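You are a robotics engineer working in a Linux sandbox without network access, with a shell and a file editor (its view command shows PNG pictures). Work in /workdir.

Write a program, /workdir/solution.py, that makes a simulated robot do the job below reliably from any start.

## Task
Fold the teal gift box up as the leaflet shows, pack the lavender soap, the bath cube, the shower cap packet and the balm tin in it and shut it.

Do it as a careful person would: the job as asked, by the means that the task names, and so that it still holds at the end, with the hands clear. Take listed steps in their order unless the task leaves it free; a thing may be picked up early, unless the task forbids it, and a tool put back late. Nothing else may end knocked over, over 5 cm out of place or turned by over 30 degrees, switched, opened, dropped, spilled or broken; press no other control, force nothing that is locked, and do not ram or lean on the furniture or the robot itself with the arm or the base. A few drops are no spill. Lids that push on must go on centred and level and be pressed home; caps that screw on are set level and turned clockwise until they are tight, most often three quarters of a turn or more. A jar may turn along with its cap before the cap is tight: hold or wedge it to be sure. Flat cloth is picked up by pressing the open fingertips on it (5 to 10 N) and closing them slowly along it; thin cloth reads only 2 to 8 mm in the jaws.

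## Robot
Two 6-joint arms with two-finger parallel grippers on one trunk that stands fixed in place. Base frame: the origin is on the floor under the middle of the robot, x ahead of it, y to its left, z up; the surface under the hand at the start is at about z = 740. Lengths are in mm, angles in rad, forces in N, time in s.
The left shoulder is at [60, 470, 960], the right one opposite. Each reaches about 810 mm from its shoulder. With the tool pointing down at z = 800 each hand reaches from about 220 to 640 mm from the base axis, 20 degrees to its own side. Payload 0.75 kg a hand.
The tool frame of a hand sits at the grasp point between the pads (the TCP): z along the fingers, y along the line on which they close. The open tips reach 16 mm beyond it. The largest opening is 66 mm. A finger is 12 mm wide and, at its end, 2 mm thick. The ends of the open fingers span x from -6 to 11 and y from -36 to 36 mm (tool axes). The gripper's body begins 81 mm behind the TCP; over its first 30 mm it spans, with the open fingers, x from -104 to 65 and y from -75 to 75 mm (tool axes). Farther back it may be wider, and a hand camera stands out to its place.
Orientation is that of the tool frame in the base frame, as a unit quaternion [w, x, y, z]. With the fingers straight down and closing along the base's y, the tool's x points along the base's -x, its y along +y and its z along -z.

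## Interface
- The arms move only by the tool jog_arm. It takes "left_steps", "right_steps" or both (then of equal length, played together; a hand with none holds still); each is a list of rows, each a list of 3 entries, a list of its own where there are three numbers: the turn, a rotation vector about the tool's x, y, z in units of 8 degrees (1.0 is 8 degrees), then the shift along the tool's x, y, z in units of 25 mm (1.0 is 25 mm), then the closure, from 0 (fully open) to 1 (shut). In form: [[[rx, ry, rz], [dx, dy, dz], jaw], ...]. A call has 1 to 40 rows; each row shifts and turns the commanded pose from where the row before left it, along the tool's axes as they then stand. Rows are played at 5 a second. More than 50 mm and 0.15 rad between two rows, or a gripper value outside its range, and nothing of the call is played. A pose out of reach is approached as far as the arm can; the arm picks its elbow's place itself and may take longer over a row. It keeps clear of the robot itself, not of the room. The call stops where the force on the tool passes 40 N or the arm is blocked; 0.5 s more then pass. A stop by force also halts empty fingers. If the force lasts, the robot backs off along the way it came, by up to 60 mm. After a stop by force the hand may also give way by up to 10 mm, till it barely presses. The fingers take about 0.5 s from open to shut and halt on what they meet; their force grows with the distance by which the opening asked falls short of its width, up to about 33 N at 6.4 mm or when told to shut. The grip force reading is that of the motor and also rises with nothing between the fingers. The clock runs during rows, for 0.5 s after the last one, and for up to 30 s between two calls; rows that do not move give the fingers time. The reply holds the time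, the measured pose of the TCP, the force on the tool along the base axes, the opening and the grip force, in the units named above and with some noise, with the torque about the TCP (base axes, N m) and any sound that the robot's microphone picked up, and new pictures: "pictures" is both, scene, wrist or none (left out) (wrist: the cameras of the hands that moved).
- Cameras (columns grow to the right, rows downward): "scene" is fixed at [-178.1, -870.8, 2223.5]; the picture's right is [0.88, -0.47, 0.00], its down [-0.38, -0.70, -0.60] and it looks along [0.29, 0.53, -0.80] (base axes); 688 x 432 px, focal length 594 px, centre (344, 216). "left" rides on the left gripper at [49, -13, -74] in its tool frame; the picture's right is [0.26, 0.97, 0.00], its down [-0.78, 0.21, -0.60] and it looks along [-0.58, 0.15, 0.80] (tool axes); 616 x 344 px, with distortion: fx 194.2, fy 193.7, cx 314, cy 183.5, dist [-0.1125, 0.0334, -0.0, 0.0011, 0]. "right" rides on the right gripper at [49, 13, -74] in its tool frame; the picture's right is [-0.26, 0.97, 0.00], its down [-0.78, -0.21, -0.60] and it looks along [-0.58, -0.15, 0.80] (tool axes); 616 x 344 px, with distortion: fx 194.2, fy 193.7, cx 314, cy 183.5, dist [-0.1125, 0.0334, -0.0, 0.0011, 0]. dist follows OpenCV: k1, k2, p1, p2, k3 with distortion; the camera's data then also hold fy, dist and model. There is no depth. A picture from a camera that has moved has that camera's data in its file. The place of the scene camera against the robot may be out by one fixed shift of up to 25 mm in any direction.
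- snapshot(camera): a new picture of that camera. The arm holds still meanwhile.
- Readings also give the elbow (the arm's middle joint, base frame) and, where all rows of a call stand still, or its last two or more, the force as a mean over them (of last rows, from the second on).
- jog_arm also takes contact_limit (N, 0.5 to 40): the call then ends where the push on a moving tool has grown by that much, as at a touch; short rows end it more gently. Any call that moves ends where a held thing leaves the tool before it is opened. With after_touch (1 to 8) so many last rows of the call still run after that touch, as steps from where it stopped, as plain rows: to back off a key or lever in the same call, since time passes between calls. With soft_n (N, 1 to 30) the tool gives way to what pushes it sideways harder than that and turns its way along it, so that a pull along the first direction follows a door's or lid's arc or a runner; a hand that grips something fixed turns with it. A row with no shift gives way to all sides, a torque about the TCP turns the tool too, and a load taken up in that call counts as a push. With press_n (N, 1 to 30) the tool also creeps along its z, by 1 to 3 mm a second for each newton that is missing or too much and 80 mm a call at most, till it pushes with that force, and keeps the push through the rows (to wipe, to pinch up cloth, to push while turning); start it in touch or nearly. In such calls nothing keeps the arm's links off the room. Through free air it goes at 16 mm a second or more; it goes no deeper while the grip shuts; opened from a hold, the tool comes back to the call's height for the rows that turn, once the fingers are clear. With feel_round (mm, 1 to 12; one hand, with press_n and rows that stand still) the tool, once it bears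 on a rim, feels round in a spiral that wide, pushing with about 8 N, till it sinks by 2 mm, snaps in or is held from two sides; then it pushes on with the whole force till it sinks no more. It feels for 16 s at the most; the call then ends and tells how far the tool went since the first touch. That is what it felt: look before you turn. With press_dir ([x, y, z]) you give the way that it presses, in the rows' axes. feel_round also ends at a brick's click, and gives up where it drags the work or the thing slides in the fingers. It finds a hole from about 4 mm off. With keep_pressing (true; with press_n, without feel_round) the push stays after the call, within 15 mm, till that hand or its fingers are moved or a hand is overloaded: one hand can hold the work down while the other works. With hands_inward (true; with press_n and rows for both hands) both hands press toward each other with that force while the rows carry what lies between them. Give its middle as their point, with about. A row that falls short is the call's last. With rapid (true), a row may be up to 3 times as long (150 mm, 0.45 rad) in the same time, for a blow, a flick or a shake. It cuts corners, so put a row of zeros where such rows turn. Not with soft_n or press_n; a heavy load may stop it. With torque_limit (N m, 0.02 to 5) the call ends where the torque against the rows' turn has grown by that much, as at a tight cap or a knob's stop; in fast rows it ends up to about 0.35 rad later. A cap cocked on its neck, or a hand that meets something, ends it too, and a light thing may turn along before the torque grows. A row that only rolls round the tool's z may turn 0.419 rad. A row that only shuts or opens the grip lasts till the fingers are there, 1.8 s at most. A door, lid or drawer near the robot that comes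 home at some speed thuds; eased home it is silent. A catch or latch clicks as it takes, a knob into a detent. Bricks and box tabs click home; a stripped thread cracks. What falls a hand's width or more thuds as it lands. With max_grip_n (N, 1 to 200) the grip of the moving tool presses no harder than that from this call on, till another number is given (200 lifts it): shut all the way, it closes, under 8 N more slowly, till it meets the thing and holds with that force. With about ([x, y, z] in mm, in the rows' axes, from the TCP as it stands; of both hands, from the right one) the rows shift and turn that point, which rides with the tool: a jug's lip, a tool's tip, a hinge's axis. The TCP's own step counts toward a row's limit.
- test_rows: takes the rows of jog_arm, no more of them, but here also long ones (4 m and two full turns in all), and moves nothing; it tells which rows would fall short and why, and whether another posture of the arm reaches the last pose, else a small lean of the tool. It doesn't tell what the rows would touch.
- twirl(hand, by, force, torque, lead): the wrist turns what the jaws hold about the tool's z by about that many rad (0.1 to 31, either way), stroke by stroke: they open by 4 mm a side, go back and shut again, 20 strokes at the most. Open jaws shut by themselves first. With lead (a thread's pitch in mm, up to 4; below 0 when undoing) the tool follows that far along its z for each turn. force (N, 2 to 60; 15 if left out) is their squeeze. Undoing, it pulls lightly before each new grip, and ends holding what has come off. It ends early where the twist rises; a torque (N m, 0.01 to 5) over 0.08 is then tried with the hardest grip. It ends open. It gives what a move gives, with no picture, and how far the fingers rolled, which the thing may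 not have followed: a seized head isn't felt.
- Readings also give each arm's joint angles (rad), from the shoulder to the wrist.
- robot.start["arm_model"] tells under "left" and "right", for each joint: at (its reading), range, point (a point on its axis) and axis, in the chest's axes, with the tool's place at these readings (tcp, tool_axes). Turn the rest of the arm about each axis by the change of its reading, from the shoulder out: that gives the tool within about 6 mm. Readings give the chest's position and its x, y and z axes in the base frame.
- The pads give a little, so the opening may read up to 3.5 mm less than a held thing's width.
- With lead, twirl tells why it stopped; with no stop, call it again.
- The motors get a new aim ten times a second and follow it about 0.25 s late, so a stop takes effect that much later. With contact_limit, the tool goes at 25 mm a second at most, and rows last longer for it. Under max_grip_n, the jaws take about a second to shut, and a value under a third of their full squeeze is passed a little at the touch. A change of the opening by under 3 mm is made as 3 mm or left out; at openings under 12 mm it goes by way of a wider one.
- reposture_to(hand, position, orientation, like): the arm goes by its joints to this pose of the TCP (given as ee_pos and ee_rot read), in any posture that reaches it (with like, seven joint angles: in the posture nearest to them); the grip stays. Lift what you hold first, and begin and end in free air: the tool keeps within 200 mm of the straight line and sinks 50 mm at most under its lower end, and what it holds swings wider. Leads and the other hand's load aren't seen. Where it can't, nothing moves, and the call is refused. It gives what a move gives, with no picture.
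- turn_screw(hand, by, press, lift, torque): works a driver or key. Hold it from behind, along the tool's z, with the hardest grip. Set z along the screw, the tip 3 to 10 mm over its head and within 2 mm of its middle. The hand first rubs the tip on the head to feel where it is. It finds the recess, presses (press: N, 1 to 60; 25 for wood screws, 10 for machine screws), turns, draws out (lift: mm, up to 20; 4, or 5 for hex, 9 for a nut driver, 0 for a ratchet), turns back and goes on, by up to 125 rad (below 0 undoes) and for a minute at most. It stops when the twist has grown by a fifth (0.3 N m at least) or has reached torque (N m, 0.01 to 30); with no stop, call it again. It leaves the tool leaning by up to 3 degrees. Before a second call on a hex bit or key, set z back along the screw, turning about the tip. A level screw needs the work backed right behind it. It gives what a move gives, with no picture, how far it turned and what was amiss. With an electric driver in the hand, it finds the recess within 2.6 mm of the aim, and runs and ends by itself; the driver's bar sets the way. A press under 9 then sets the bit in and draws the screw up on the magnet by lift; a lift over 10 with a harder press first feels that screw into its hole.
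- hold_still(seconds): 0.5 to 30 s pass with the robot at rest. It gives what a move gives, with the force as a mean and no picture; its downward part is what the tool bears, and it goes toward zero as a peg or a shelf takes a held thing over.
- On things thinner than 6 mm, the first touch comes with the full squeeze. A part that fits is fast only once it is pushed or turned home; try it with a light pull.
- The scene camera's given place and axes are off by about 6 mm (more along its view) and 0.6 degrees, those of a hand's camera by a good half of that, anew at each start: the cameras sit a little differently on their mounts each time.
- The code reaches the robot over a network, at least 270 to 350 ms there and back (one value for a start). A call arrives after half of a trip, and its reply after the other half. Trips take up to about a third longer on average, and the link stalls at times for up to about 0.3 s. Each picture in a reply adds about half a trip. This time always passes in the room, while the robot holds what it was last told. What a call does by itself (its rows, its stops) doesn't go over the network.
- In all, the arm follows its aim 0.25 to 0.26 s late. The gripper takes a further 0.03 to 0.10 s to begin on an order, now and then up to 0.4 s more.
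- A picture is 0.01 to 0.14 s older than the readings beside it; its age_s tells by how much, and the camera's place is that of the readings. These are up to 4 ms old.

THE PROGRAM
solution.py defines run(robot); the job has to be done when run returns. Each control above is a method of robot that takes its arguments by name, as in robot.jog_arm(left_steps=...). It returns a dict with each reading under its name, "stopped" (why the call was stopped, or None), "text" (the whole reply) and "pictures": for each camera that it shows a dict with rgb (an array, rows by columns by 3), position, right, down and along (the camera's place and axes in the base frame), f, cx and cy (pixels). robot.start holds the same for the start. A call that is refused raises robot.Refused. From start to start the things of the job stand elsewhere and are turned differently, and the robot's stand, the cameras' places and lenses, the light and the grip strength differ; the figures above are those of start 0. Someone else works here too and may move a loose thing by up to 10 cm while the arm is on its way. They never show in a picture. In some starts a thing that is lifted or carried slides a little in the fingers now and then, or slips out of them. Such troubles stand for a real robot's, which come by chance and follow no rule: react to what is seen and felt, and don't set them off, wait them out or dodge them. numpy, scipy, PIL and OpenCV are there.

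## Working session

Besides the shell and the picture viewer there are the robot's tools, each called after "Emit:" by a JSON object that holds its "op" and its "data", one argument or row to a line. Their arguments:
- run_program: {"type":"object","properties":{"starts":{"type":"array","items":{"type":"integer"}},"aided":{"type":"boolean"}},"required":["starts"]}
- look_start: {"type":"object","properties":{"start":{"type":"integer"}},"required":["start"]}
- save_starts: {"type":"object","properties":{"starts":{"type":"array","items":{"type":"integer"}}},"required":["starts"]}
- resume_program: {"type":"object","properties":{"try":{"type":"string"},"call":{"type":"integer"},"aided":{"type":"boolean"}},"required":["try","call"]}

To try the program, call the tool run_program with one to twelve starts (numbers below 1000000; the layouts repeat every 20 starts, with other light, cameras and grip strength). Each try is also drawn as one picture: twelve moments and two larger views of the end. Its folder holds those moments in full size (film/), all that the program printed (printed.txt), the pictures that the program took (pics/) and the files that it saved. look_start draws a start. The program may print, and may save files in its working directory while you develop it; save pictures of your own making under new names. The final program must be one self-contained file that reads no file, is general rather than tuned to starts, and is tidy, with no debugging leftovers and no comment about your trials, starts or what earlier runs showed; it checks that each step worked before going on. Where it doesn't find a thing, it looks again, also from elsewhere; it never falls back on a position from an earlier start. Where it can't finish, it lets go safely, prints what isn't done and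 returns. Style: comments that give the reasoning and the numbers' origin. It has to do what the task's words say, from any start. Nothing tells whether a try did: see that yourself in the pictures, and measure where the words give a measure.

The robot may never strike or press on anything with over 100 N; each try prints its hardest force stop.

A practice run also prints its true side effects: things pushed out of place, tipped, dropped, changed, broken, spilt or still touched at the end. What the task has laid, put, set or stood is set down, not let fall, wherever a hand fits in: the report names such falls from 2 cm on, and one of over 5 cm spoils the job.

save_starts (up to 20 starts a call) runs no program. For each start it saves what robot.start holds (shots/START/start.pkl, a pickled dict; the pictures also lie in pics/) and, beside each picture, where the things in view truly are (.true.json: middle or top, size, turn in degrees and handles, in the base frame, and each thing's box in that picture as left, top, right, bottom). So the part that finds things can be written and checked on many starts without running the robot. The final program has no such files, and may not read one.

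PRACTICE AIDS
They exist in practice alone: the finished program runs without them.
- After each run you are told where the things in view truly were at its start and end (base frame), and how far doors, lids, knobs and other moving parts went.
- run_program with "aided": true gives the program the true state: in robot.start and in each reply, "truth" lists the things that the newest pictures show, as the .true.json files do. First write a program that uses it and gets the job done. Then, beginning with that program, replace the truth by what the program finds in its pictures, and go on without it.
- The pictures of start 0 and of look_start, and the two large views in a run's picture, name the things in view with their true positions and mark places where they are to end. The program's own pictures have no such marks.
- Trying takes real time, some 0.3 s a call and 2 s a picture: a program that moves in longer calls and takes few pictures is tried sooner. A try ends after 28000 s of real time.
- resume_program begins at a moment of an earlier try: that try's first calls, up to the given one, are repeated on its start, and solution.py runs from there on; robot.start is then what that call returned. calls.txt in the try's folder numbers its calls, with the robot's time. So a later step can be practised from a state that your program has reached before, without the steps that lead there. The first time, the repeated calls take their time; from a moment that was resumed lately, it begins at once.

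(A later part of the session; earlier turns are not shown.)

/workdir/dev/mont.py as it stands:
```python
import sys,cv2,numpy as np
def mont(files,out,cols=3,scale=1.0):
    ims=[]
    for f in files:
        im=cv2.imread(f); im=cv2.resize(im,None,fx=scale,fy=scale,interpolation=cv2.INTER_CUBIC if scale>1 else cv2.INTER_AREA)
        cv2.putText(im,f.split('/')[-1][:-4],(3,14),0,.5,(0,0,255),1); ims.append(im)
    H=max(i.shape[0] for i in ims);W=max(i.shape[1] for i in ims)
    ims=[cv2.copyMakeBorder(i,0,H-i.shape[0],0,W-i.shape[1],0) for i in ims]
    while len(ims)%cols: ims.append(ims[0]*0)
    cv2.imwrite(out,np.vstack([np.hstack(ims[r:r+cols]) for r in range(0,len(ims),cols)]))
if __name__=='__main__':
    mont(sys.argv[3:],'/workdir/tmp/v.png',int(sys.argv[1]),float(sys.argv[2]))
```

View /workdir/tmp/v.png

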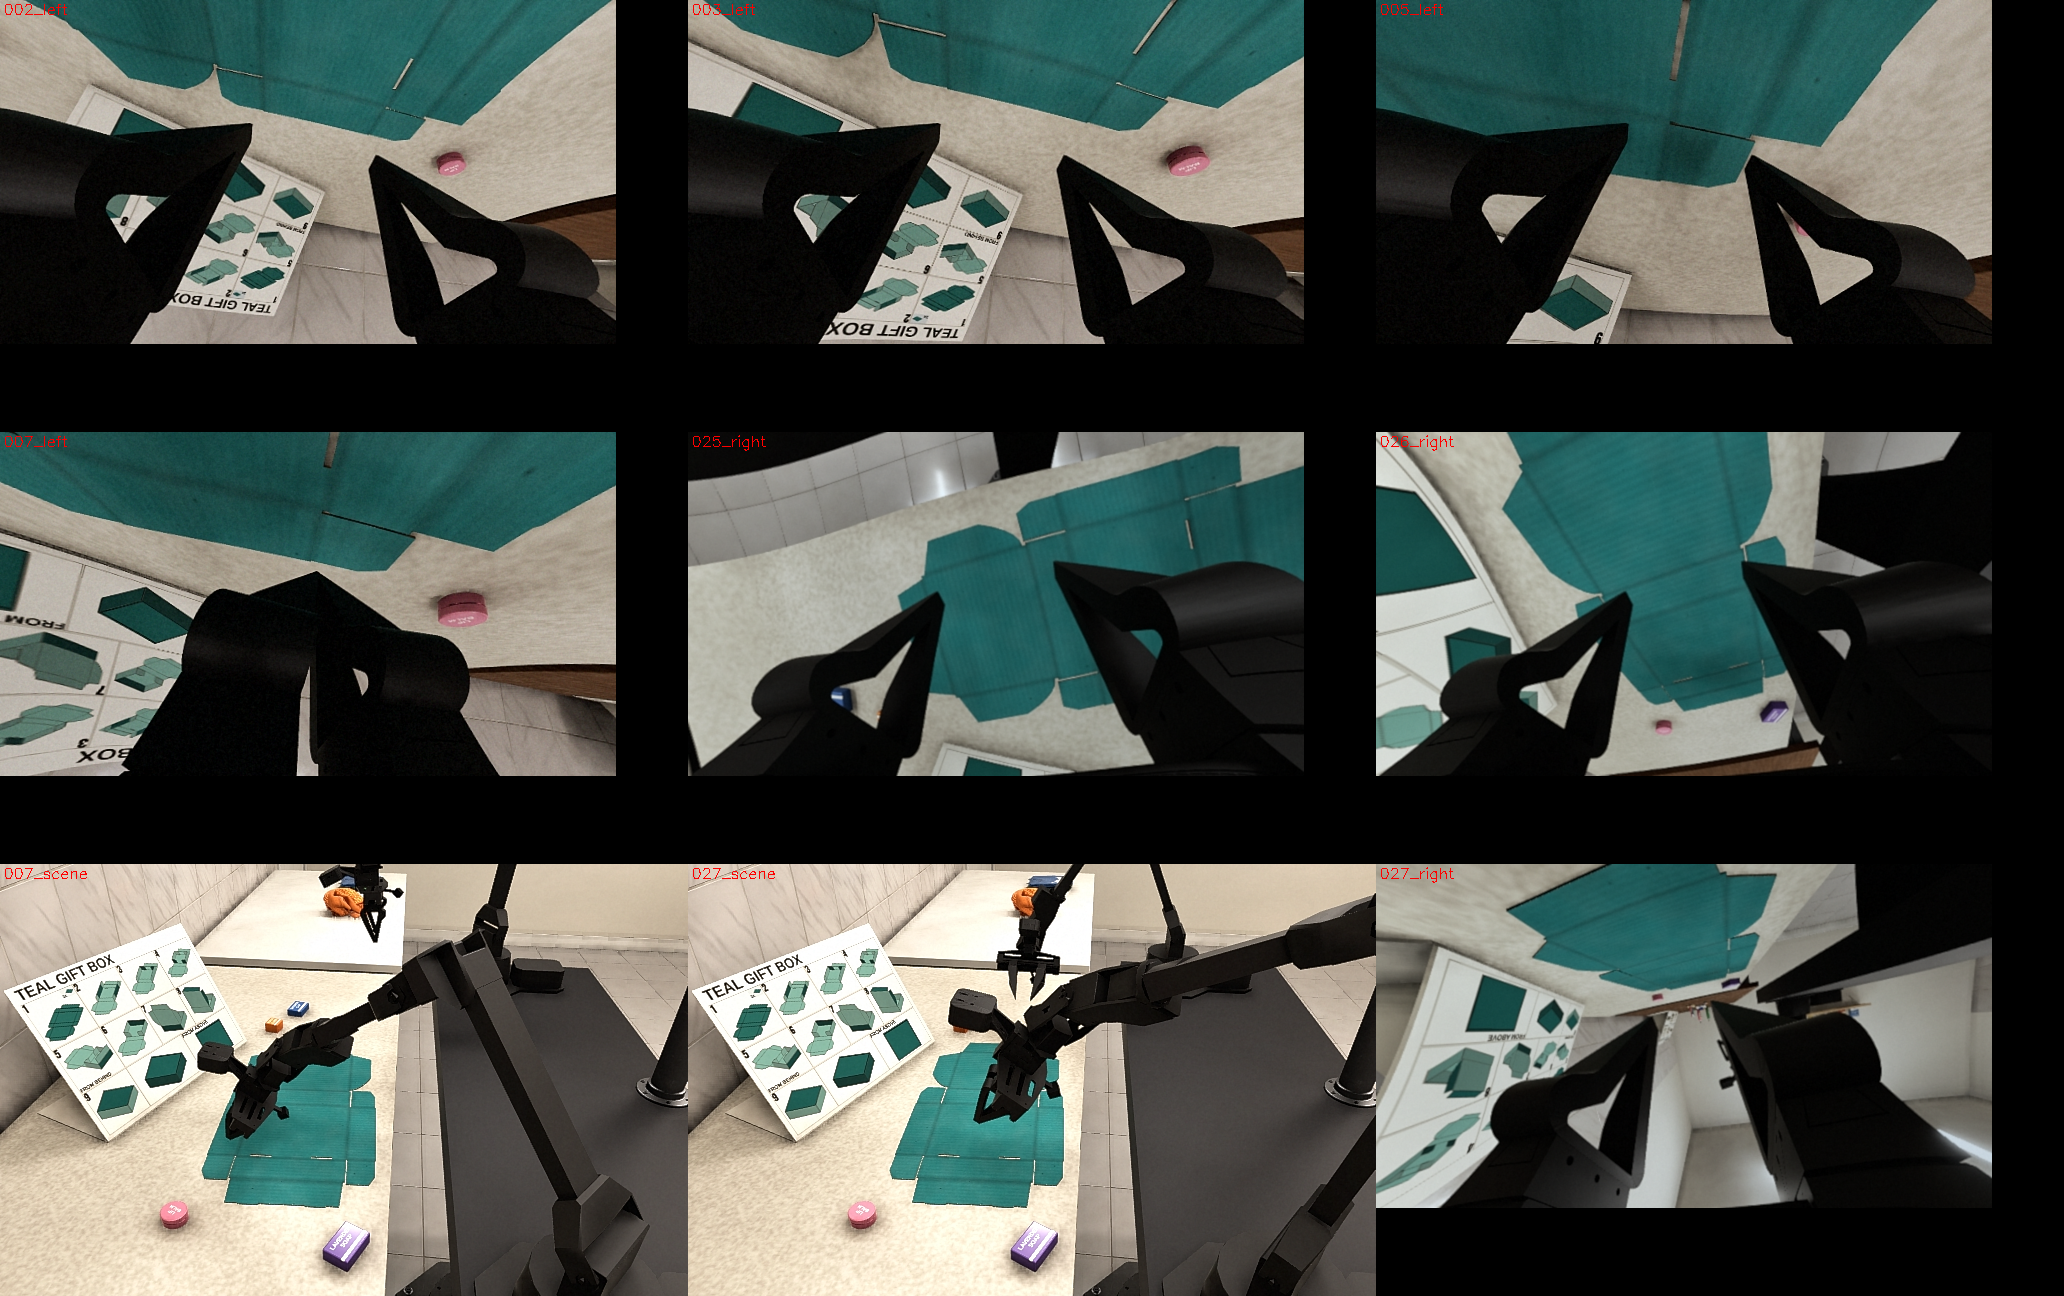

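```bash
cd /workdir; cat > dev/t1.py <<'E'
import pickle,numpy as np
from scipy.spatial.transform import Rotation as Rot
np.set_printoptions(precision=3,suppress=True,linewidth=200)
s=pickle.load(open('shots/19/start.pkl','rb'))
L=pickle.load(open('runs/002_start19/log.pkl','rb'))
def fk(m,q):
    R=np.eye(3);t=np.zeros(3)
    for i in range(7):
        a=np.array(m['axis'][i]); 
        if not a.any(): continue
        Ri=Rot.from_rotvec(a/np.linalg.norm(a)*(q[i]-m['at'][i])).as_matrix(); p=np.array(m['point'][i])
        t=t+R@(p-Ri@p); R=R@Ri
    return R@m['tcp']+t+[0,0,960], R@np.array(m['tool_axes']).T
for r in L:
  for h in('left','right'):
    p,R=fk(s['arm_model'][h],r[h+'_joint angles']); q=r[h+'_ee_rot']
    Rm=Rot.from_quat([q[1],q[2],q[3],q[0]]).as_matrix()
    print(h[0],p-r[h+'_ee_pos'],np.degrees(Rot.from_matrix(R@Rm.T).as_rotvec()),end='  ')
  print()
# model at zero joint angles
for i in (0,5,19):
  s=pickle.load(open(f'shots/{i}/start.pkl','rb'))
  for h in('left','right'):
    m=s['arm_model'][h]
    R=np.eye(3);t=np.zeros(3)
    for i in range(7):
        a=np.array(m['axis'][i]); 
        if not a.any(): continue
        p=np.array(m['point'][i])
        print(h,i,R@p+t,R@a)
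        Ri=Rot.from_rotvec(a/np.linalg.norm(a)*(-m['at'][i])).as_matrix()
        t=t+R@(p-Ri@p); R=R@Ri
    print(R@m['tcp']+t,(R@np.array(m['tool_axes']).T).T.ravel())
E
python3 dev/t1.py | sed -n '1,3p;8,9p;19,52p'
```

```text
l [ 0.359 -0.362  0.704] [-0.102 -0.104 -0.007]  r [ 0.297 -0.024  0.201] [ 0.068 -0.067 -0.068]  
l [-0.012 -0.041  0.108] [-0.034  0.02  -0.046]  r [0.102 0.088 0.173] [ 0.005 -0.041  0.034]  
l [-0.004 -0.094 -0.086] [ 0.013 -0.053  0.018]  r [ 0.106 -0.498 -0.206] [-0.048  0.061 -0.081]  
l [-0.475 -0.177 -0.364] [ 0.061  0.012 -0.062]  r [-0.109 -0.415 -0.06 ] [-0.047  0.061  0.034]  
l [-0.475 -0.077 -0.564] [ 0.061  0.012 -0.062]  r [-0.109 -0.315 -0.06 ] [-0.047  0.061  0.034]  
l [ 0.414  0.373 -0.194] [-0.073 -0.006  0.056]  r [ 0.011 -0.587 -0.03 ] [-0.057 -0.028 -0.08 ]  
l [0.174 0.193 0.353] [-0.003 -0.102 -0.053]  r [-0.066 -0.239 -0.229] [ 0.043  0.023 -0.106]  
l [ 0.348 -0.058  0.685] [ 0.005 -0.05   0.041]  r [-0.23  -0.034 -0.411] [-0.096  0.081  0.002]  
l [-0.041 -0.235 -0.071] [-0.041 -0.038 -0.074]  r [ 0.304 -0.019  0.212] [ 0.05  -0.054 -0.024]  
l [-0.327 -0.166 -0.028] [-0.075 -0.038  0.036]  r [ 0.091 -0.442 -0.4  ] [-0.022  0.077  0.031]  
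left 0 [ 60.  470.  -48.1] [ 0.  0. -1.]
left 1 [ 60. 470.   0.] [0. 1. 0.]
left 3 [119.506 469.998 299.999] [ 0.  1. -0.]
left 4 [119.44  469.945 500.016] [ 0. -0. -1.]
left 5 [119.461 470.026 600.002] [ 0.  1. -0.]
left 6 [119.385 469.988 704.809] [ 0. -0. -1.]
[119.346 470.001 799.816] [ 1.    -0.001  0.001  0.001  1.    -0.    -0.001  0.     1.   ]
right 0 [  60. -470.  -48.] [0. 0. 1.]
right 1 [  60. -470.    0.] [-0.  1.  0.]
right 3 [ 119.545 -470.046  299.974] [-0.  1. -0.]
right 4 [ 119.559 -470.02   500.034] [ 0. -0.  1.]
right 5 [ 119.519 -470.037  600.021] [-0.  1.  0.]
right 6 [ 119.538 -469.994  704.829] [ 0. -0.  1.]
[ 119.462 -470.065  799.836] [ 1.     0.001  0.001 -0.001  1.     0.    -0.001 -0.     1.   ]
left 0 [ 60.  470.  -48.1] [ 0.  0. -1.]
left 1 [ 60. 470.  -0.] [-0.  1.  0.]
left 3 [119.528 469.973 300.01 ] [-0.  1. -0.]
left 4 [119.548 470.021 500.025] [ 0. -0. -1.]
left 5 [119.508 470.005 600.002] [-0.  1. -0.]
left 6 [119.503 470.054 704.812] [-0.  0. -1.]
[119.437 469.984 799.819] [ 1.    -0.001  0.001  0.001  1.     0.    -0.001 -0.     1.   ]
right 0 [  60. -470.  -48.] [0. 0. 1.]
right 1 [  60. -470.    0.] [0. 1. 0.]
right 3 [ 119.516 -470.009  300.   ] [0. 1. 0.]
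right 4 [ 119.543 -470.01   500.082] [-0.  0.  1.]
right 5 [ 119.47  -469.963  600.01 ] [0. 1. 0.]
right 6 [ 119.475 -469.965  704.816] [-0. -0.  1.]
[ 119.342 -469.959  799.82 ] [ 1.     0.001  0.001 -0.001  1.     0.    -0.001 -0.     1.   ]
left 0 [ 60.  470.  -48.1] [ 0.  0. -1.]
```

```bash
cd /workdir
cat > dev/t2.py <<'E'
import pickle,numpy as np,cv2,json
outs=[]
for i in (19,15,7,5):
    s=pickle.load(open(f'shots/{i}/start.pkl','rb')); c=s['pictures']['scene']
    b=[t for t in json.load(open(f'shots/{i}/pics/000_scene.true.json'))['things'] if t['name']=='teal gift box'][0]
    a=np.radians(b['yaw']); R=np.array([[np.cos(a),-np.sin(a),0],[np.sin(a),np.cos(a),0],[0,0,1]])
    k=1.5
    X,Y=np.meshgrid(np.arange(-180,180,1/k),np.arange(360,-220,-1/k))
    P=np.stack([X,Y,0*X+1],-1)@R.T+b['centre']-c['position']
    u=P@c['right']/(P@c['along'])*c['f']+c['cx']-.5; v=P@c['down']/(P@c['along'])*c['f']+c['cy']-.5
    outs.append(cv2.remap(c['rgb'][...,::-1],u.astype('f4'),v.astype('f4'),cv2.INTER_CUBIC))
cv2.imwrite('tmp/v.png',np.hstack(outs))
outs=[]
for i in range(20):
    s=pickle.load(open(f'shots/{i}/start.pkl','rb')); c=s.get('scene') or s['pictures']['scene']
    Y,X=np.meshgrid(np.arange(600,-600,-3.),np.arange(900,100,-3.))
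    P=np.stack([X,Y,0*X+740],-1)-c['position']
    u=P@c['right']/(P@c['along'])*c['f']+c['cx']-.5; v=P@c['down']/(P@c['along'])*c['f']+c['cy']-.5
    o=cv2.remap(c['rgb'][...,::-1],u.astype('f4'),v.astype('f4'),cv2.INTER_CUBIC)
    for x in range(200,900,100): cv2.line(o,(0,(900-x)//3),(400,(900-x)//3),(0,0,255) if x in(200,700) else (128,128,128),1)
    cv2.line(o,(200,0),(200,300),(128,128,128),1)
    cv2.putText(o,str(i),(3,20),0,.7,(0,0,255),2); outs.append(o)
cv2.imwrite('tmp/w.png',np.vstack([np.hstack(outs[r:r+5]) for r in range(0,20,5)]))
E
python3 dev/t2.py
```

```text
(no output)
```

View /workdir/tmp/v.png

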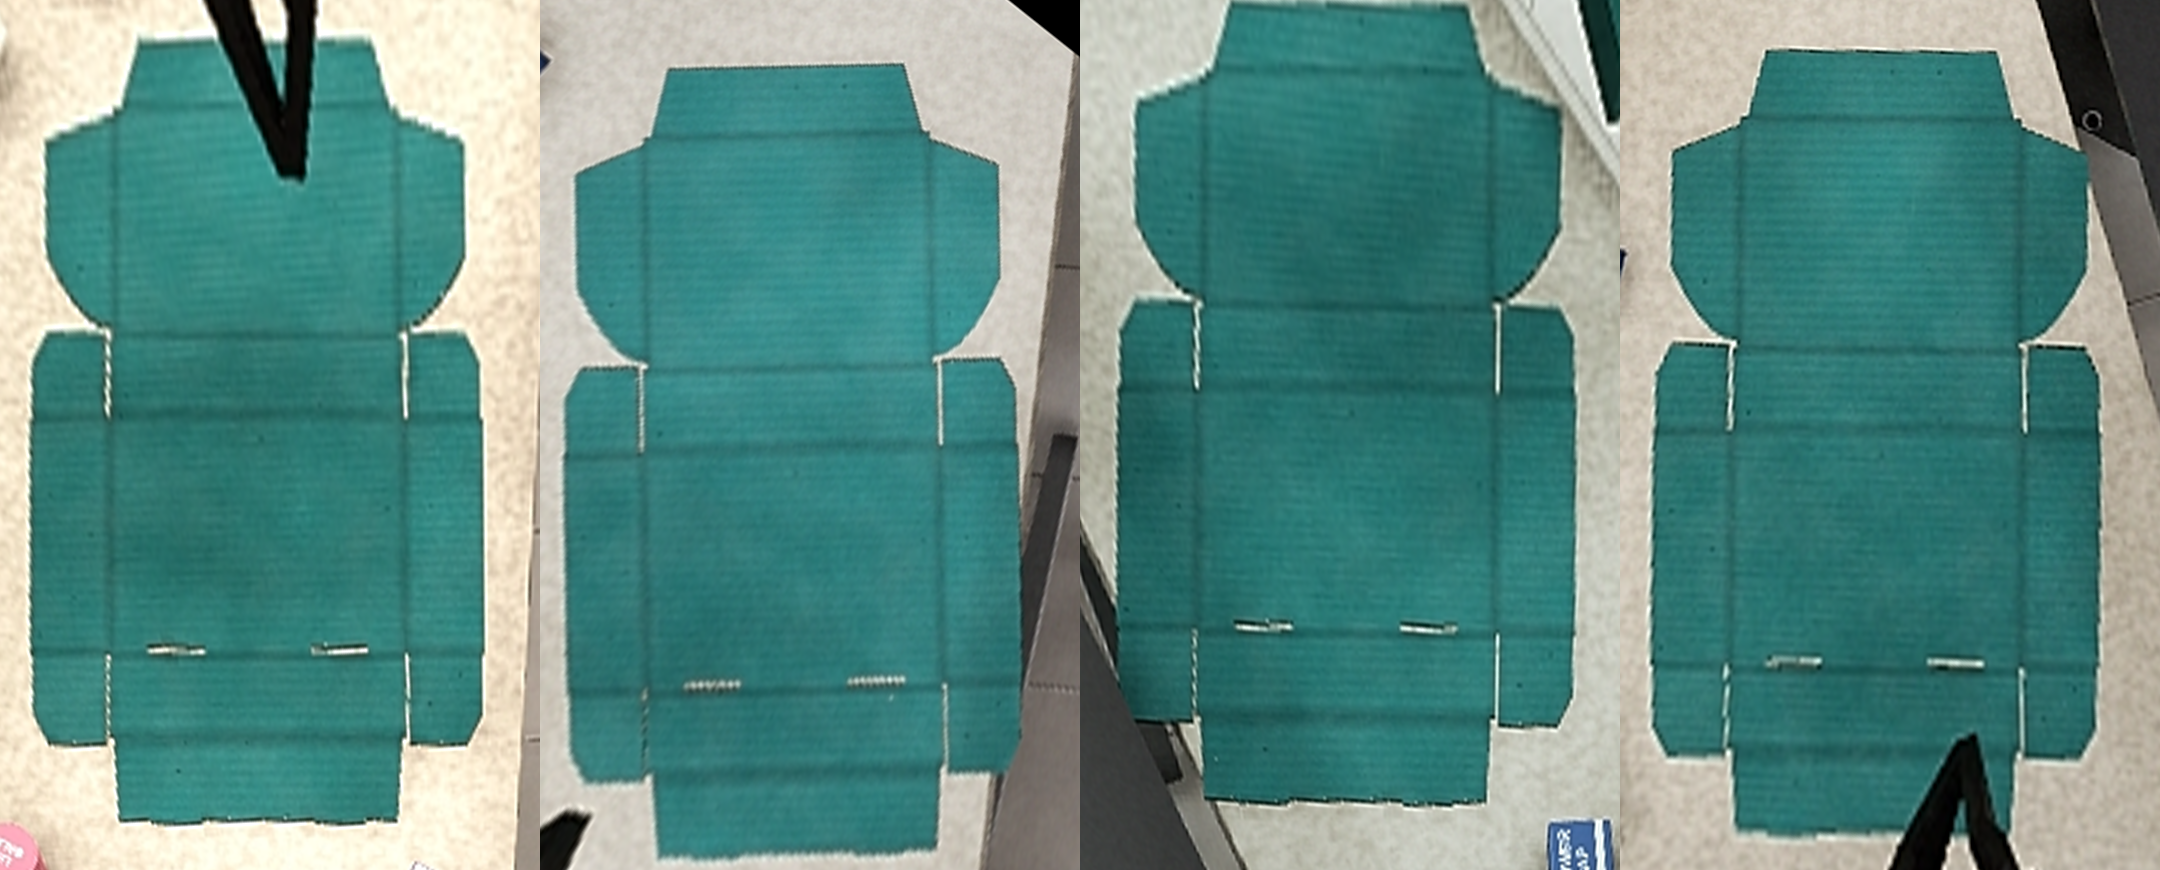

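View /workdir/tmp/w.png

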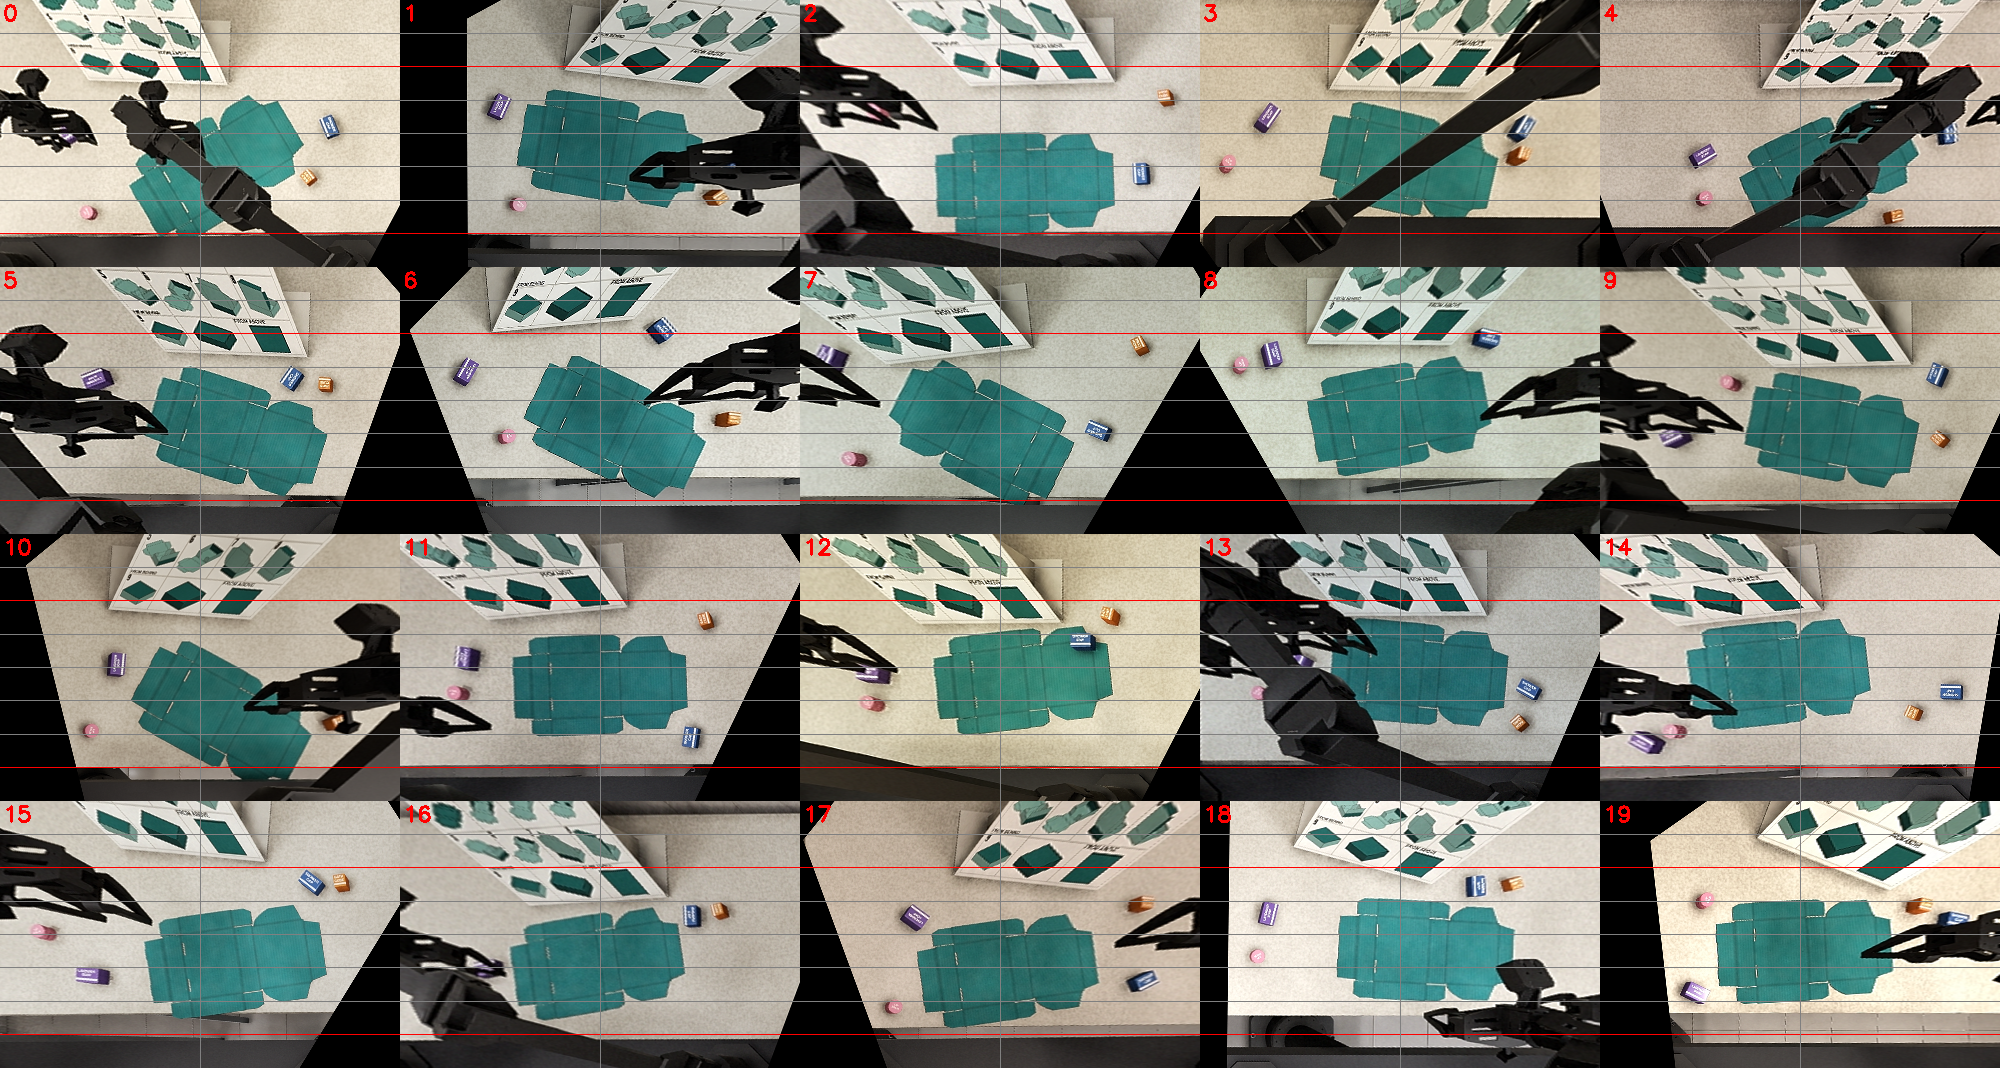

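```bash
cd /workdir; cat > dev/kin.py <<'E'
import numpy as np, cv2, pickle, time
from scipy.spatial.transform import Rotation as Rot
np.set_printoptions(precision=1,suppress=True,linewidth=200)
HANDS=('left','right')
SIDE={'left':1.0,'right':-1.0}
UPPER=np.array([59.5,0,300.]); FORE=300.; HAND=199.8
QLO=np.array([-3.054,-1.815,0.035,-3.054,-1.832,-3.054]); QHI=np.array([3.054,1.2217,3.106,3.054,2.199,3.054])
def Rx(a): c,s=np.cos(a),np.sin(a); return np.array([[1,0,0],[0,c,-s],[0,s,c]])
def Ry(a): c,s=np.cos(a),np.sin(a); return np.array([[c,0,s],[0,1,0],[-s,0,c]])
def Rz(a): c,s=np.cos(a),np.sin(a); return np.array([[c,-s,0],[s,c,0],[0,0,1]])
rad=np.radians; deg=np.degrees
def T_(R=None,p=(0,0,0)):
    T=np.eye(4); T[:3,3]=p
    if R is not None: T[:3,:3]=R
    return T
def inv(T): return T_(T[:3,:3].T,-T[:3,:3].T@T[:3,3])
def ap(T,P): return np.asarray(P,float)@T[:3,:3].T+T[:3,3]
def rotvec(R): return Rot.from_matrix(R).as_rotvec()
def rotm(v): return Rot.from_rotvec(v).as_matrix()
def shoulder(h): return np.array([60.,470*SIDE[h],960.])
def chain(h,q):
    R0=Rz(q[0]); R1=R0@Ry(q[1]); R2=R1@Ry(q[2]); R3=R2@Rz(q[3]); R4=R3@Ry(q[4]); R5=R4@Rz(q[5])
    S=shoulder(h); E=S+R1@UPPER; W=E+R2[:,2]*FORE; P=W+R5[:,2]*HAND
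    return [S,S,E,W,W,W],[R0[:,2],R0[:,1],R0[:,1],R2[:,2],R3[:,1],R4[:,2]],T_(R5,P)
def fk(h,q): return chain(h,q)[2]
def jac(h,q):
    o,a,T=chain(h,q)
    return np.array([np.r_[np.cross(a[i],T[:3,3]-o[i]),a[i]] for i in range(6)]).T
def ik(h,T,near):
    W=T[:3,3]-HAND*T[:3,2]-shoulder(h)
    q0=np.arctan2(W[1],W[0]); r=np.hypot(W[0],W[1]); d=np.hypot(r,W[2]); L1=np.linalg.norm(UPPER); off=np.arctan2(UPPER[0],UPPER[2])
    c=(d*d-L1*L1-FORE*FORE)/(2*L1*FORE)
    if abs(c)>1: return None
    e=np.arccos(c); q1=np.arctan2(r,W[2])-np.arctan2(FORE*np.sin(e),L1+FORE*np.cos(e))-off; q2=e+off
    M=(Rz(q0)@Ry(q1+q2)).T@T[:3,:3]
    b=np.arccos(np.clip(M[2,2],-1,1)); a=np.arctan2(M[1,2],M[0,2]); g=np.arctan2(M[2,1],-M[2,0])
    best=None
    for w in ([a,b,g],[a+np.pi,-b,g+np.pi]):
        w=np.array(w); w=near[3:]+(w-near[3:]+np.pi)%(2*np.pi)-np.pi
        if best is None or np.abs(w-near[3:]).sum()<np.abs(best-near[3:]).sum(): best=w
    return np.r_[q0,q1,q2,best]
def within(q,m=0.): return q is not None and bool(np.all(q>=QLO+m) and np.all(q<=QHI-m))
def read_q(r,h):
    q=np.array(r[h+'_joint angles'])[[0,1,3,4,5,6]]
    return q*np.array([-1,1,1,-1,1,-1]) if h=='left' else q
def read_T(r,h):
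    q=r[h+'_ee_rot']; return T_(Rot.from_quat([q[1],q[2],q[3],q[0]]).as_matrix(),r[h+'_ee_pos'])
def row(A,B,jaw):
    D=inv(A)@B
    return [[float(x) for x in deg(rotvec(D[:3,:3]))/8],[float(x) for x in D[:3,3]/25],float(jaw)]
DOWN=np.diag([-1.,1,-1])
def lerp(A,B,u): return T_(A[:3,:3]@rotm(rotvec(A[:3,:3].T@B[:3,:3])*u),A[:3,3]+(B[:3,3]-A[:3,3])*u)
def dist(A,B): return np.linalg.norm(A[:3,3]-B[:3,3]),np.linalg.norm(rotvec(A[:3,:3].T@B[:3,:3]))
E
cat > dev/exp1.py <<'E'
def run(robot):
    r=robot.start; rng=np.random.default_rng(1)
    cmd={h:read_T(r,h) for h in HANDS}; qc={h:read_q(r,h) for h in HANDS}
    log=[]
    def goq(tq,pic='none',jaw=0,speed=30,tag=''):
        nonlocal r
        n=1
        while True:
            P={h:[fk(h,qc[h]+(q-qc[h])*(i+1)/n) for i in range(n)] for h,q in tq.items()}
            if all(dist(a,b)[0]<speed and dist(a,b)[1]<speed*.004 for h in P for a,b in zip([cmd[h]]+P[h][:-1],P[h])): break
            n+=1
        for k in range(0,n,40):
            kw={h+'_steps':[row(a,b,jaw) for a,b in zip([cmd[h]]+P[h][:-1],P[h])][k:k+40] for h in P}
            r=robot.jog_arm(pictures=pic if k+40>=n else 'none',**kw)
        for h in tq: cmd[h]=P[h][-1]; qc[h]=tq[h]
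        bad=[k for k in r if 'reach' in k]
        if bad or r['stopped']: print('BAD',len(log),r['text'])
        log.append(dict(r=r,qc=dict(qc),tag=tag,hands=list(tq)))
    def go(h,p,R,**k):
        q=ik(h,T_(R,p),qc[h]); assert within(q,.02),(h,p,q)
        goq({h:q},**k)
    go('left',[330,300,950],DOWN); go('right',[330,-300,950],DOWN)
    # friction: random joint steps
    q0={h:qc[h].copy() for h in HANDS}
    for i in range(50):
        goq({h:q0[h]+rng.uniform(-1,1,6)*np.array([.15,.15,.15,.4,.4,.5]) for h in HANDS},tag='rand')
    goq(q0)
    for j in range(6):
        for sg in (1,-1):
            for i in range(8):
                d=np.zeros(6); d[j]=sg*[.004,.004,.005,.01,.01,.015][j]
                goq({h:qc[h]+d for h in HANDS},tag='creep%d'%j)
    # views of the blank
    for h in HANDS:
        s=SIDE[h]; k=0
        while k<14:
            p=np.array([rng.uniform(330,520),s*rng.uniform(-30,250),rng.uniform(790,900)])
            az=rng.uniform(-np.pi,np.pi); tilt=rng.uniform(0,.7)
            R=rotm(np.array([np.cos(az),np.sin(az),0])*tilt)@Rz(-s*rng.uniform(-.5,2.4))@DOWN
            q=ik(h,T_(R,p),qc[h])
            if not within(q,.1) or q[4]<.4 or abs(q[3])>1.3: continue
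            c=p+R@[49,0,-74]; v=R@[-.58,0,.8]
            if v[2]>-.5: continue
            hit=c+v*(740-c[2])/v[2]
            if not(300<hit[0]<600 and -250<hit[1]<250): continue
            goq({h:q},pic='wrist',tag='view'); k+=1
        goq({h:q0[h]})
    # look at the other gripper
    go('right',[400,-100,800],Rz(rad(45))@Ry(rad(-60))@DOWN,jaw=1)
    pickle.dump(log,open('log.pkl','wb'))
E
cat dev/kin.py dev/exp1.py > solution.py; python3 - <<'E'
import sys; sys.path.insert(0,'/workdir/dev')
from kin import *
L=pickle.load(open('/workdir/runs/002_start19/log.pkl','rb'))
for r in L[::4]:
  for h in HANDS:
    q=read_q(r,h); print(dist(fk(h,q),read_T(r,h)), (ik(h,read_T(r,h),q)-q)*1000)
E
```

```text
(np.float64(0.7499560506744052), np.float64(0.002245300181599172)) [ 0.1  0.2  1.8  0.7 -0.1 -1. ]
(np.float64(0.1793153699350798), np.float64(0.001249340373121565)) [ 1.   0.3  0.  -0.9  0.4  0.7]
(np.float64(0.22311516814529686), np.float64(0.0009942801913111691)) [-0.4 -0.3  1.3  0.9 -1.  -1.3]
(np.float64(0.42238421834474177), np.float64(0.0017599386360027025)) [ 1.1  0.1  0.2 -0.1 -1.5  2.5]
(np.float64(0.8972145040859237), np.float64(0.0025868382831046215)) [ 0.7 -0.6 -1.2 -0.4  0.3 -0.8]
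(np.float64(0.4809726198954421), np.float64(0.002518730361782654)) [ 0.7 -0.2 -0.4 -0.1 -1.6  2. ]
(np.float64(0.5743970788078967), np.float64(0.0029973178064102387)) [ 0.2 -0.5  1.9  5.8 -0.7 -6.8]
(np.float64(0.29278524686061597), np.float64(0.0023111561832883224)) [ 0.5  1.3 -0.5 -0.1  1.1  1.9]
(np.float64(0.38636249034846687), np.float64(0.0022452664366819216)) [-0.3 -1.   1.9  0.8 -2.8 -1.2]
(np.float64(0.4511549717476312), np.float64(0.0017544764764483047)) [-0.2  0.9 -0.7  0.8 -1.   1. ]
(np.float64(0.5420200962805378), np.float64(0.0005673850012100516)) [-0.1 -0.1  1.9  1.1 -1.9 -1.9]
(np.float64(0.5652929931075844), np.float64(0.002751565850364664)) [-0.3 -1.4  0.7 -0.4 -1.9 -0.3]
```

Emit:
{"op": "run_program", "data": {
  "starts": [19,11],
  "aided": true
}}

```text
start 19: the program ran to its end; ended at 331 s after 180 calls; force stops 0; side effects: none; picture: runs/003_start19/film.png
truly, at the start (base frame, mm): teal gift box middle [440.0, 63.0, 741.0], turned -177.0 degrees; lavender soap middle [318.0, 325.0, 751.0], turned -116.0 degrees; teal gift box inside top [440.0, 62.0, 742.0], turned -177.0 degrees; bath cube middle [569.0, -326.0, 752.0], turned -103.0 degrees; shower cap packet middle [528.0, -432.0, 749.0], turned -101.0 degrees; balm tin middle [582.0, 297.0, 750.0], turned -24.0 degrees; teal gift box right lid wing middle [340.0, -155.0, 741.0], turned to 0.0 degrees (shut 90.0, open 0.0); teal gift box wall top middle [432.0, 197.0, 741.0], turned to -0.0 degrees (shut 90.0, open 0.0); teal gift box right front ear middle [312.0, 162.0, 741.0], turned to -0.0 degrees (shut 90.0, open 0.0); teal gift box front wall middle [434.0, 168.0, 741.0], turned to -0.0 degrees (shut 90.0, open 0.0); teal gift box inner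 wall middle [430.0, 224.0, 741.0], turned to -0.0 degrees (shut 90.0, open 0.0); teal gift box lid middle [452.0, -145.0, 741.0], turned to 0.0 degrees (shut 90.0, open 0.0); teal gift box lid flap middle [458.0, -242.0, 741.0], turned to 0.0 degrees (shut 90.0, open 0.0); teal gift box right back ear middle [325.0, -49.0, 741.0], turned to 0.0 degrees (shut 90.0, open 0.0); teal gift box right side middle [318.0, 56.0, 741.0], turned to 0.0 degrees (shut 90.0, open 0.0); teal gift box back wall middle [446.0, -43.0, 741.0], turned to -0.0 degrees (shut 90.0, open 0.0)
truly, at the end (base frame, mm): teal gift box middle [440.0, 63.0, 741.0], turned -177.0 degrees; lavender soap middle [318.0, 325.0, 751.0], turned -116.0 degrees; teal gift box inside top [440.0, 62.0, 742.0], turned -177.0 degrees; shower cap packet middle [528.0, -432.0, 749.0], turned -101.0 degrees; balm tin middle [582.0, 297.0, 750.0], turned -24.0 degrees; teal gift box lid middle [452.0, -145.0, 741.0], turned to 0.0 degrees (shut 90.0, open 0.0); teal gift box back wall middle [446.0, -43.0, 741.0], turned to -0.0 degrees (shut 90.0, open 0.0); teal gift box right lid wing middle [340.0, -155.0, 741.0], turned to 0.0 degrees (shut 90.0, open 0.0); teal gift box right back ear middle [325.0, -49.0, 741.0], turned to 0.0 degrees (shut 90.0, open 0.0); teal gift box lid flap middle [458.0, -242.0, 741.0], turned to 0.0 degrees (shut 90.0, open 0.0); teal gift box left lid wing middle [565.0, -142.0, 741.0], turned to 0.0 degrees (shut 90.0, open 0.0); teal gift box left back ear middle [568.0, -35.0, 741.0], turned to 0.0 degrees (shut 90.0, open 0.0); teal gift box right side middle [318.0, 56.0, 741.0], turned to 0.0 degrees (shut 90.0, open 0.0); teal gift box inner wall middle [430.0, 224.0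, 741.0], turned to -0.0 degrees (shut 90.0, open 0.0); teal gift box left side middle [562.0, 70.0, 741.0], turned to 0.0 degrees (shut 90.0, open 0.0); teal gift box right front ear middle [312.0, 162.0, 741.0], turned to -0.0 degrees (shut 90.0, open 0.0)
truly, parts that move: teal gift box right lid wing turns from 90 (shut) to 0 (open) degrees: 0 at the start, 0 to 0 on the way, 0 at the end; teal gift box wall top turns from 90 (shut) to 0 (open) degrees: -0 at the start, -0 to -0 on the way, -0 at the end; teal gift box right front ear turns from 90 (shut) to 0 (open) degrees: -0 at the start, -0 to -0 on the way, -0 at the end; teal gift box front wall turns from 90 (shut) to 0 (open) degrees: -0 at the start, -0 to -0 on the way, -0 at the end; teal gift box inner wall turns from 90 (shut) to 0 (open) degrees: -0 at the start, -0 to -0 on the way, -0 at the end; teal gift box lid turns from 90 (shut) to 0 (open) degrees: 0 at the start, 0 to 0 on the way, 0 at the end; teal gift box lid flap turns from 90 (shut) to 0 (open) degrees: 0 at the start, 0 to 0 on the way, 0 at the end; teal gift box right back ear turns from 90 (shut) to 0 (open) degrees: 0 at the start, 0 to 0 on the way, 0 at the end

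start 11: the program ran to its end; ended at 331 s after 180 calls; force stops 0; side effects: none; picture: runs/003_start11/film.png
truly, at the start (base frame, mm): teal gift box middle [445.0, 64.0, 741.0], turned -178.0 degrees; lavender soap middle [521.0, 374.0, 751.0], turned 173.0 degrees; teal gift box inside top [445.0, 63.0, 742.0], turned -178.0 degrees; bath cube middle [625.0, -328.0, 752.0], turned 15.0 degrees; shower cap packet middle [288.0, -282.0, 749.0], turned -9.0 degrees; balm tin middle [421.0, 403.0, 750.0], turned 82.0 degrees; teal gift box inner wall middle [440.0, 226.0, 741.0], turned to -0.0 degrees (shut 90.0, open 0.0); teal gift box wall top middle [441.0, 198.0, 741.0], turned to -0.0 degrees (shut 90.0, open 0.0); teal gift box front wall middle [442.0, 170.0, 741.0], turned to -0.0 degrees (shut 90.0, open 0.0); teal gift box right back ear middle [326.0, -44.0, 741.0], turned to 0.0 degrees (shut 90.0, open 0.0); teal gift box right front ear middle [320.0, 167.0, 741.0], turned to -0.0 degrees (shut 90.0, open 0.0); teal gift box right lid wing middle [338.0, -150.0, 741.0], turned to 0.0 degrees (shut 90.0, open 0.0); teal gift box left front ear middle [564.0, 174.0, 741.0], turned to -0.0 degrees (shut 90.0, open 0.0); teal gift box right side middle [323.0, 61.0, 741.0], turned to 0.0 degrees (shut 90.0, open 0.0); teal gift box back wall middle [448.0, -42.0, 741.0], turned to -0.0 degrees (shut 90.0, open 0.0); teal gift box lid middle [451.0, -143.0, 741.0], turned to 0.0 degrees (shut 90.0, open 0.0)
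truly, at the end (base frame, mm): teal gift box middle [444.0, 61.0, 741.0], turned -178.0 degrees; lavender soap middle [521.0, 374.0, 751.0], turned 173.0 degrees; teal gift box inside top [444.0, 59.0, 742.0], turned -178.0 degrees; bath cube middle [625.0, -328.0, 752.0], turned 15.0 degrees; shower cap packet middle [288.0, -282.0, 749.0], turned -9.0 degrees; balm tin middle [421.0, 403.0, 750.0], turned 82.0 degrees; teal gift box back wall middle [447.0, -45.0, 741.0], turned to -0.0 degrees (shut 90.0, open 0.0); teal gift box lid middle [449.0, -147.0, 741.0], turned to 0.0 degrees (shut 90.0, open 0.0); teal gift box right lid wing middle [337.0, -154.0, 741.0], turned to 0.0 degrees (shut 90.0, open 0.0); teal gift box right back ear middle [325.0, -48.0, 741.0], turned to 0.0 degrees (shut 90.0, open 0.0); teal gift box lid flap middle [452.0, -245.0, 741.0], turned to -0.0 degrees (shut 90.0, open 0.0); teal gift box left lid wing middle [562.0, -148.0, 741.0], turned to 0.0 degrees (shut 90.0, open 0.0); teal gift box right side middle [322.0, 57.0, 741.0], turned to 0.0 degrees (shut 90.0, open 0.0); teal gift box left back ear middle [568.0, -41.0, 741.0], turned to 0.0 degrees (shut 90.0, open 0.0); teal gift box left side middle [566.0, 64.0, 741.0], turned to 0.0 degrees (shut 90.0, open 0.0); teal gift box inner wall middle [440.0, 223.0, 741.0], turned to -0.0 degrees (shut 90.0, open 0.0)
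truly, parts that move: teal gift box inner wall turns from 90 (shut) to 0 (open) degrees: -0 at the start, -0 to -0 on the way, -0 at the end; teal gift box wall top turns from 90 (shut) to 0 (open) degrees: -0 at the start, -0 to -0 on the way, -0 at the end; teal gift box front wall turns from 90 (shut) to 0 (open) degrees: -0 at the start, -0 to -0 on the way, 0 at the end; teal gift box right back ear turns from 90 (shut) to 0 (open) degrees: 0 at the start, 0 to 0 on the way, 0 at the end; teal gift box right front ear turns from 90 (shut) to 0 (open) degrees: -0 at the start, -0 to -0 on the way, 0 at the end; teal gift box right lid wing turns from 90 (shut) to 0 (open) degrees: 0 at the start, 0 to 0 on the way, 0 at the end; teal gift box left front ear turns from 90 (shut) to 0 (open) degrees: -0 at the start, -0 to -0 on the way, -0 at the end; teal gift box right side turns from 90 (shut) to 0 (open) degrees: 0 at the start, 0 to 0 on the way, 0 at the end
```

```bash
cd /workdir; ls -la --time-style=full-iso runs/003_start19/ runs/003_start11 | grep -E "printed|solution"; cat runs/003_start*/printed.txt | head; cat > dev/t3.py <<'E'
import sys; sys.path.insert(0,'/workdir/dev')
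from kin import *
import matplotlib; matplotlib.use('Agg'); import matplotlib.pyplot as plt
fig,ax=plt.subplots(3,6,figsize=(20,10))
for st in (19,11):
  L=pickle.load(open(f'runs/003_start{st}/log.pkl','rb'))
  for h in HANDS:
    qc=np.array([l['qc'][h] for l in L]); qm=np.array([read_q(l['r'],h) for l in L]); tag=np.array([l['tag'] for l in L]); mv=np.array([h in l['hands'] for l in L])
    dq=np.diff(qc,axis=0,prepend=qc[:1]); e=(qm-qc)*1000
    for j in range(6):
        k=tag=='rand'; ax[0,j].plot(dq[k,j]*1000,e[k,j],'.')
        k=(tag=='view')&mv; ax[1,j].plot(dq[k,j]*1000,e[k,j],'.')
        k=np.where(tag=='creep%d'%j)[0]; k=np.r_[k[0]-1,k]; ax[2,j].plot((qc[k,j]-qc[k[0],j])*1000,(qm[k,j]-qc[k[0],j])*1000,'.-')
for a in ax.ravel(): a.grid()
plt.tight_layout(); plt.savefig('tmp/v.png',dpi=90)
E
python3 dev/t3.py
```

```text
-rw-r--r-- 1 agent agent        0 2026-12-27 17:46:53.656274222 +0000 printed.txt
-rw-r--r-- 1 agent agent     5206 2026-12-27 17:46:53.370431159 +0000 solution.py
-rw-r--r-- 1 agent agent        0 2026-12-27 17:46:53.595015265 +0000 printed.txt
-rw-r--r-- 1 agent agent     5206 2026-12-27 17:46:53.319238502 +0000 solution.pyTraceback (most recent call last):
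  File "/workdir/dev/t3.py", line 3, in <module>
    import matplotlib; matplotlib.use('Agg'); import matplotlib.pyplot as plt
    ^^^^^^^^^^^^^^^^^
ModuleNotFoundError: No module named 'matplotlib'
```

```bash
cd /workdir; pip list 2>/dev/null | head -30; which gcc g++ cc; cat > dev/plot.py <<'E'
import numpy as np,cv2
COL=[(200,0,0),(0,0,220),(0,150,0),(0,140,220),(180,0,180),(120,120,0),(0,0,0),(128,128,128)]
class Ax:
    def __init__(s,title=''): s.d=[]; s.title=title
    def plot(s,x,y,line=False): s.d.append((np.array(x,float),np.array(y,float),line))
    def draw(s,W,H):
        im=np.full((H,W,3),255,np.uint8)
        if not s.d: return im
        X=np.concatenate([d[0] for d in s.d]);Y=np.concatenate([d[1] for d in s.d])
        x0,x1,y0,y1=np.nanmin(X),np.nanmax(X)+1e-9,np.nanmin(Y),np.nanmax(Y)+1e-9
        f=lambda x,y:(int(35+(x-x0)/(x1-x0)*(W-45)),int(H-18-(y-y0)/(y1-y0)*(H-35)))
        def ticks(a,b):
            st=10**np.floor(np.log10((b-a)/3)); st*= 5 if (b-a)/st>20 else 2 if (b-a)/st>8 else 1
            return np.arange(np.ceil(a/st)*st,b,st)
        for t in ticks(x0,x1): cv2.line(im,f(t,y0),f(t,y1),(220,)*3); cv2.putText(im,'%g'%round(t,4),(f(t,y0)[0]-8,H-4),0,.35,(0,0,0))
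        for t in ticks(y0,y1): cv2.line(im,f(x0,t),f(x1,t),(220,)*3); cv2.putText(im,'%g'%round(t,4),(1,f(x0,t)[1]+3),0,.35,(0,0,0))
        for i,(x,y,l) in enumerate(s.d):
            P=[f(a,b) for a,b in zip(x,y) if np.isfinite(a+b)]
            for p in P: cv2.circle(im,p,2,COL[i%8],-1)
            if l:
                for a,b in zip(P,P[1:]): cv2.line(im,a,b,COL[i%8],1,cv2.LINE_AA)
        cv2.putText(im,s.title,(40,12),0,.45,(0,0,0)); return im
def grid(r,c): return np.array([[Ax() for _ in range(c)] for _ in range(r)])
def save(ax,W=300,H=240,f='/workdir/tmp/v.png'): cv2.imwrite(f,np.vstack([np.hstack([a.draw(W,H) for a in r]) for r in ax]))
E
sed -i 's/^import matplotlib.*/import plot/; s/^fig,ax=.*/ax=plot.grid(3,6)/; s/,.\.-.)/,True)/; s/,.\..)/)/; /a.grid/d; s/^plt.tight.*/plot.save(ax)/' dev/t3.py; python3 dev/t3.py
```

```text
which: no gcc in (/usr/local/sbin:/usr/local/bin:/usr/sbin:/usr/bin:/sbin:/bin)
which: no g++ in (/usr/local/sbin:/usr/local/bin:/usr/sbin:/usr/bin:/sbin:/bin)
which: no cc in (/usr/local/sbin:/usr/local/bin:/usr/sbin:/usr/bin:/sbin:/bin)
```

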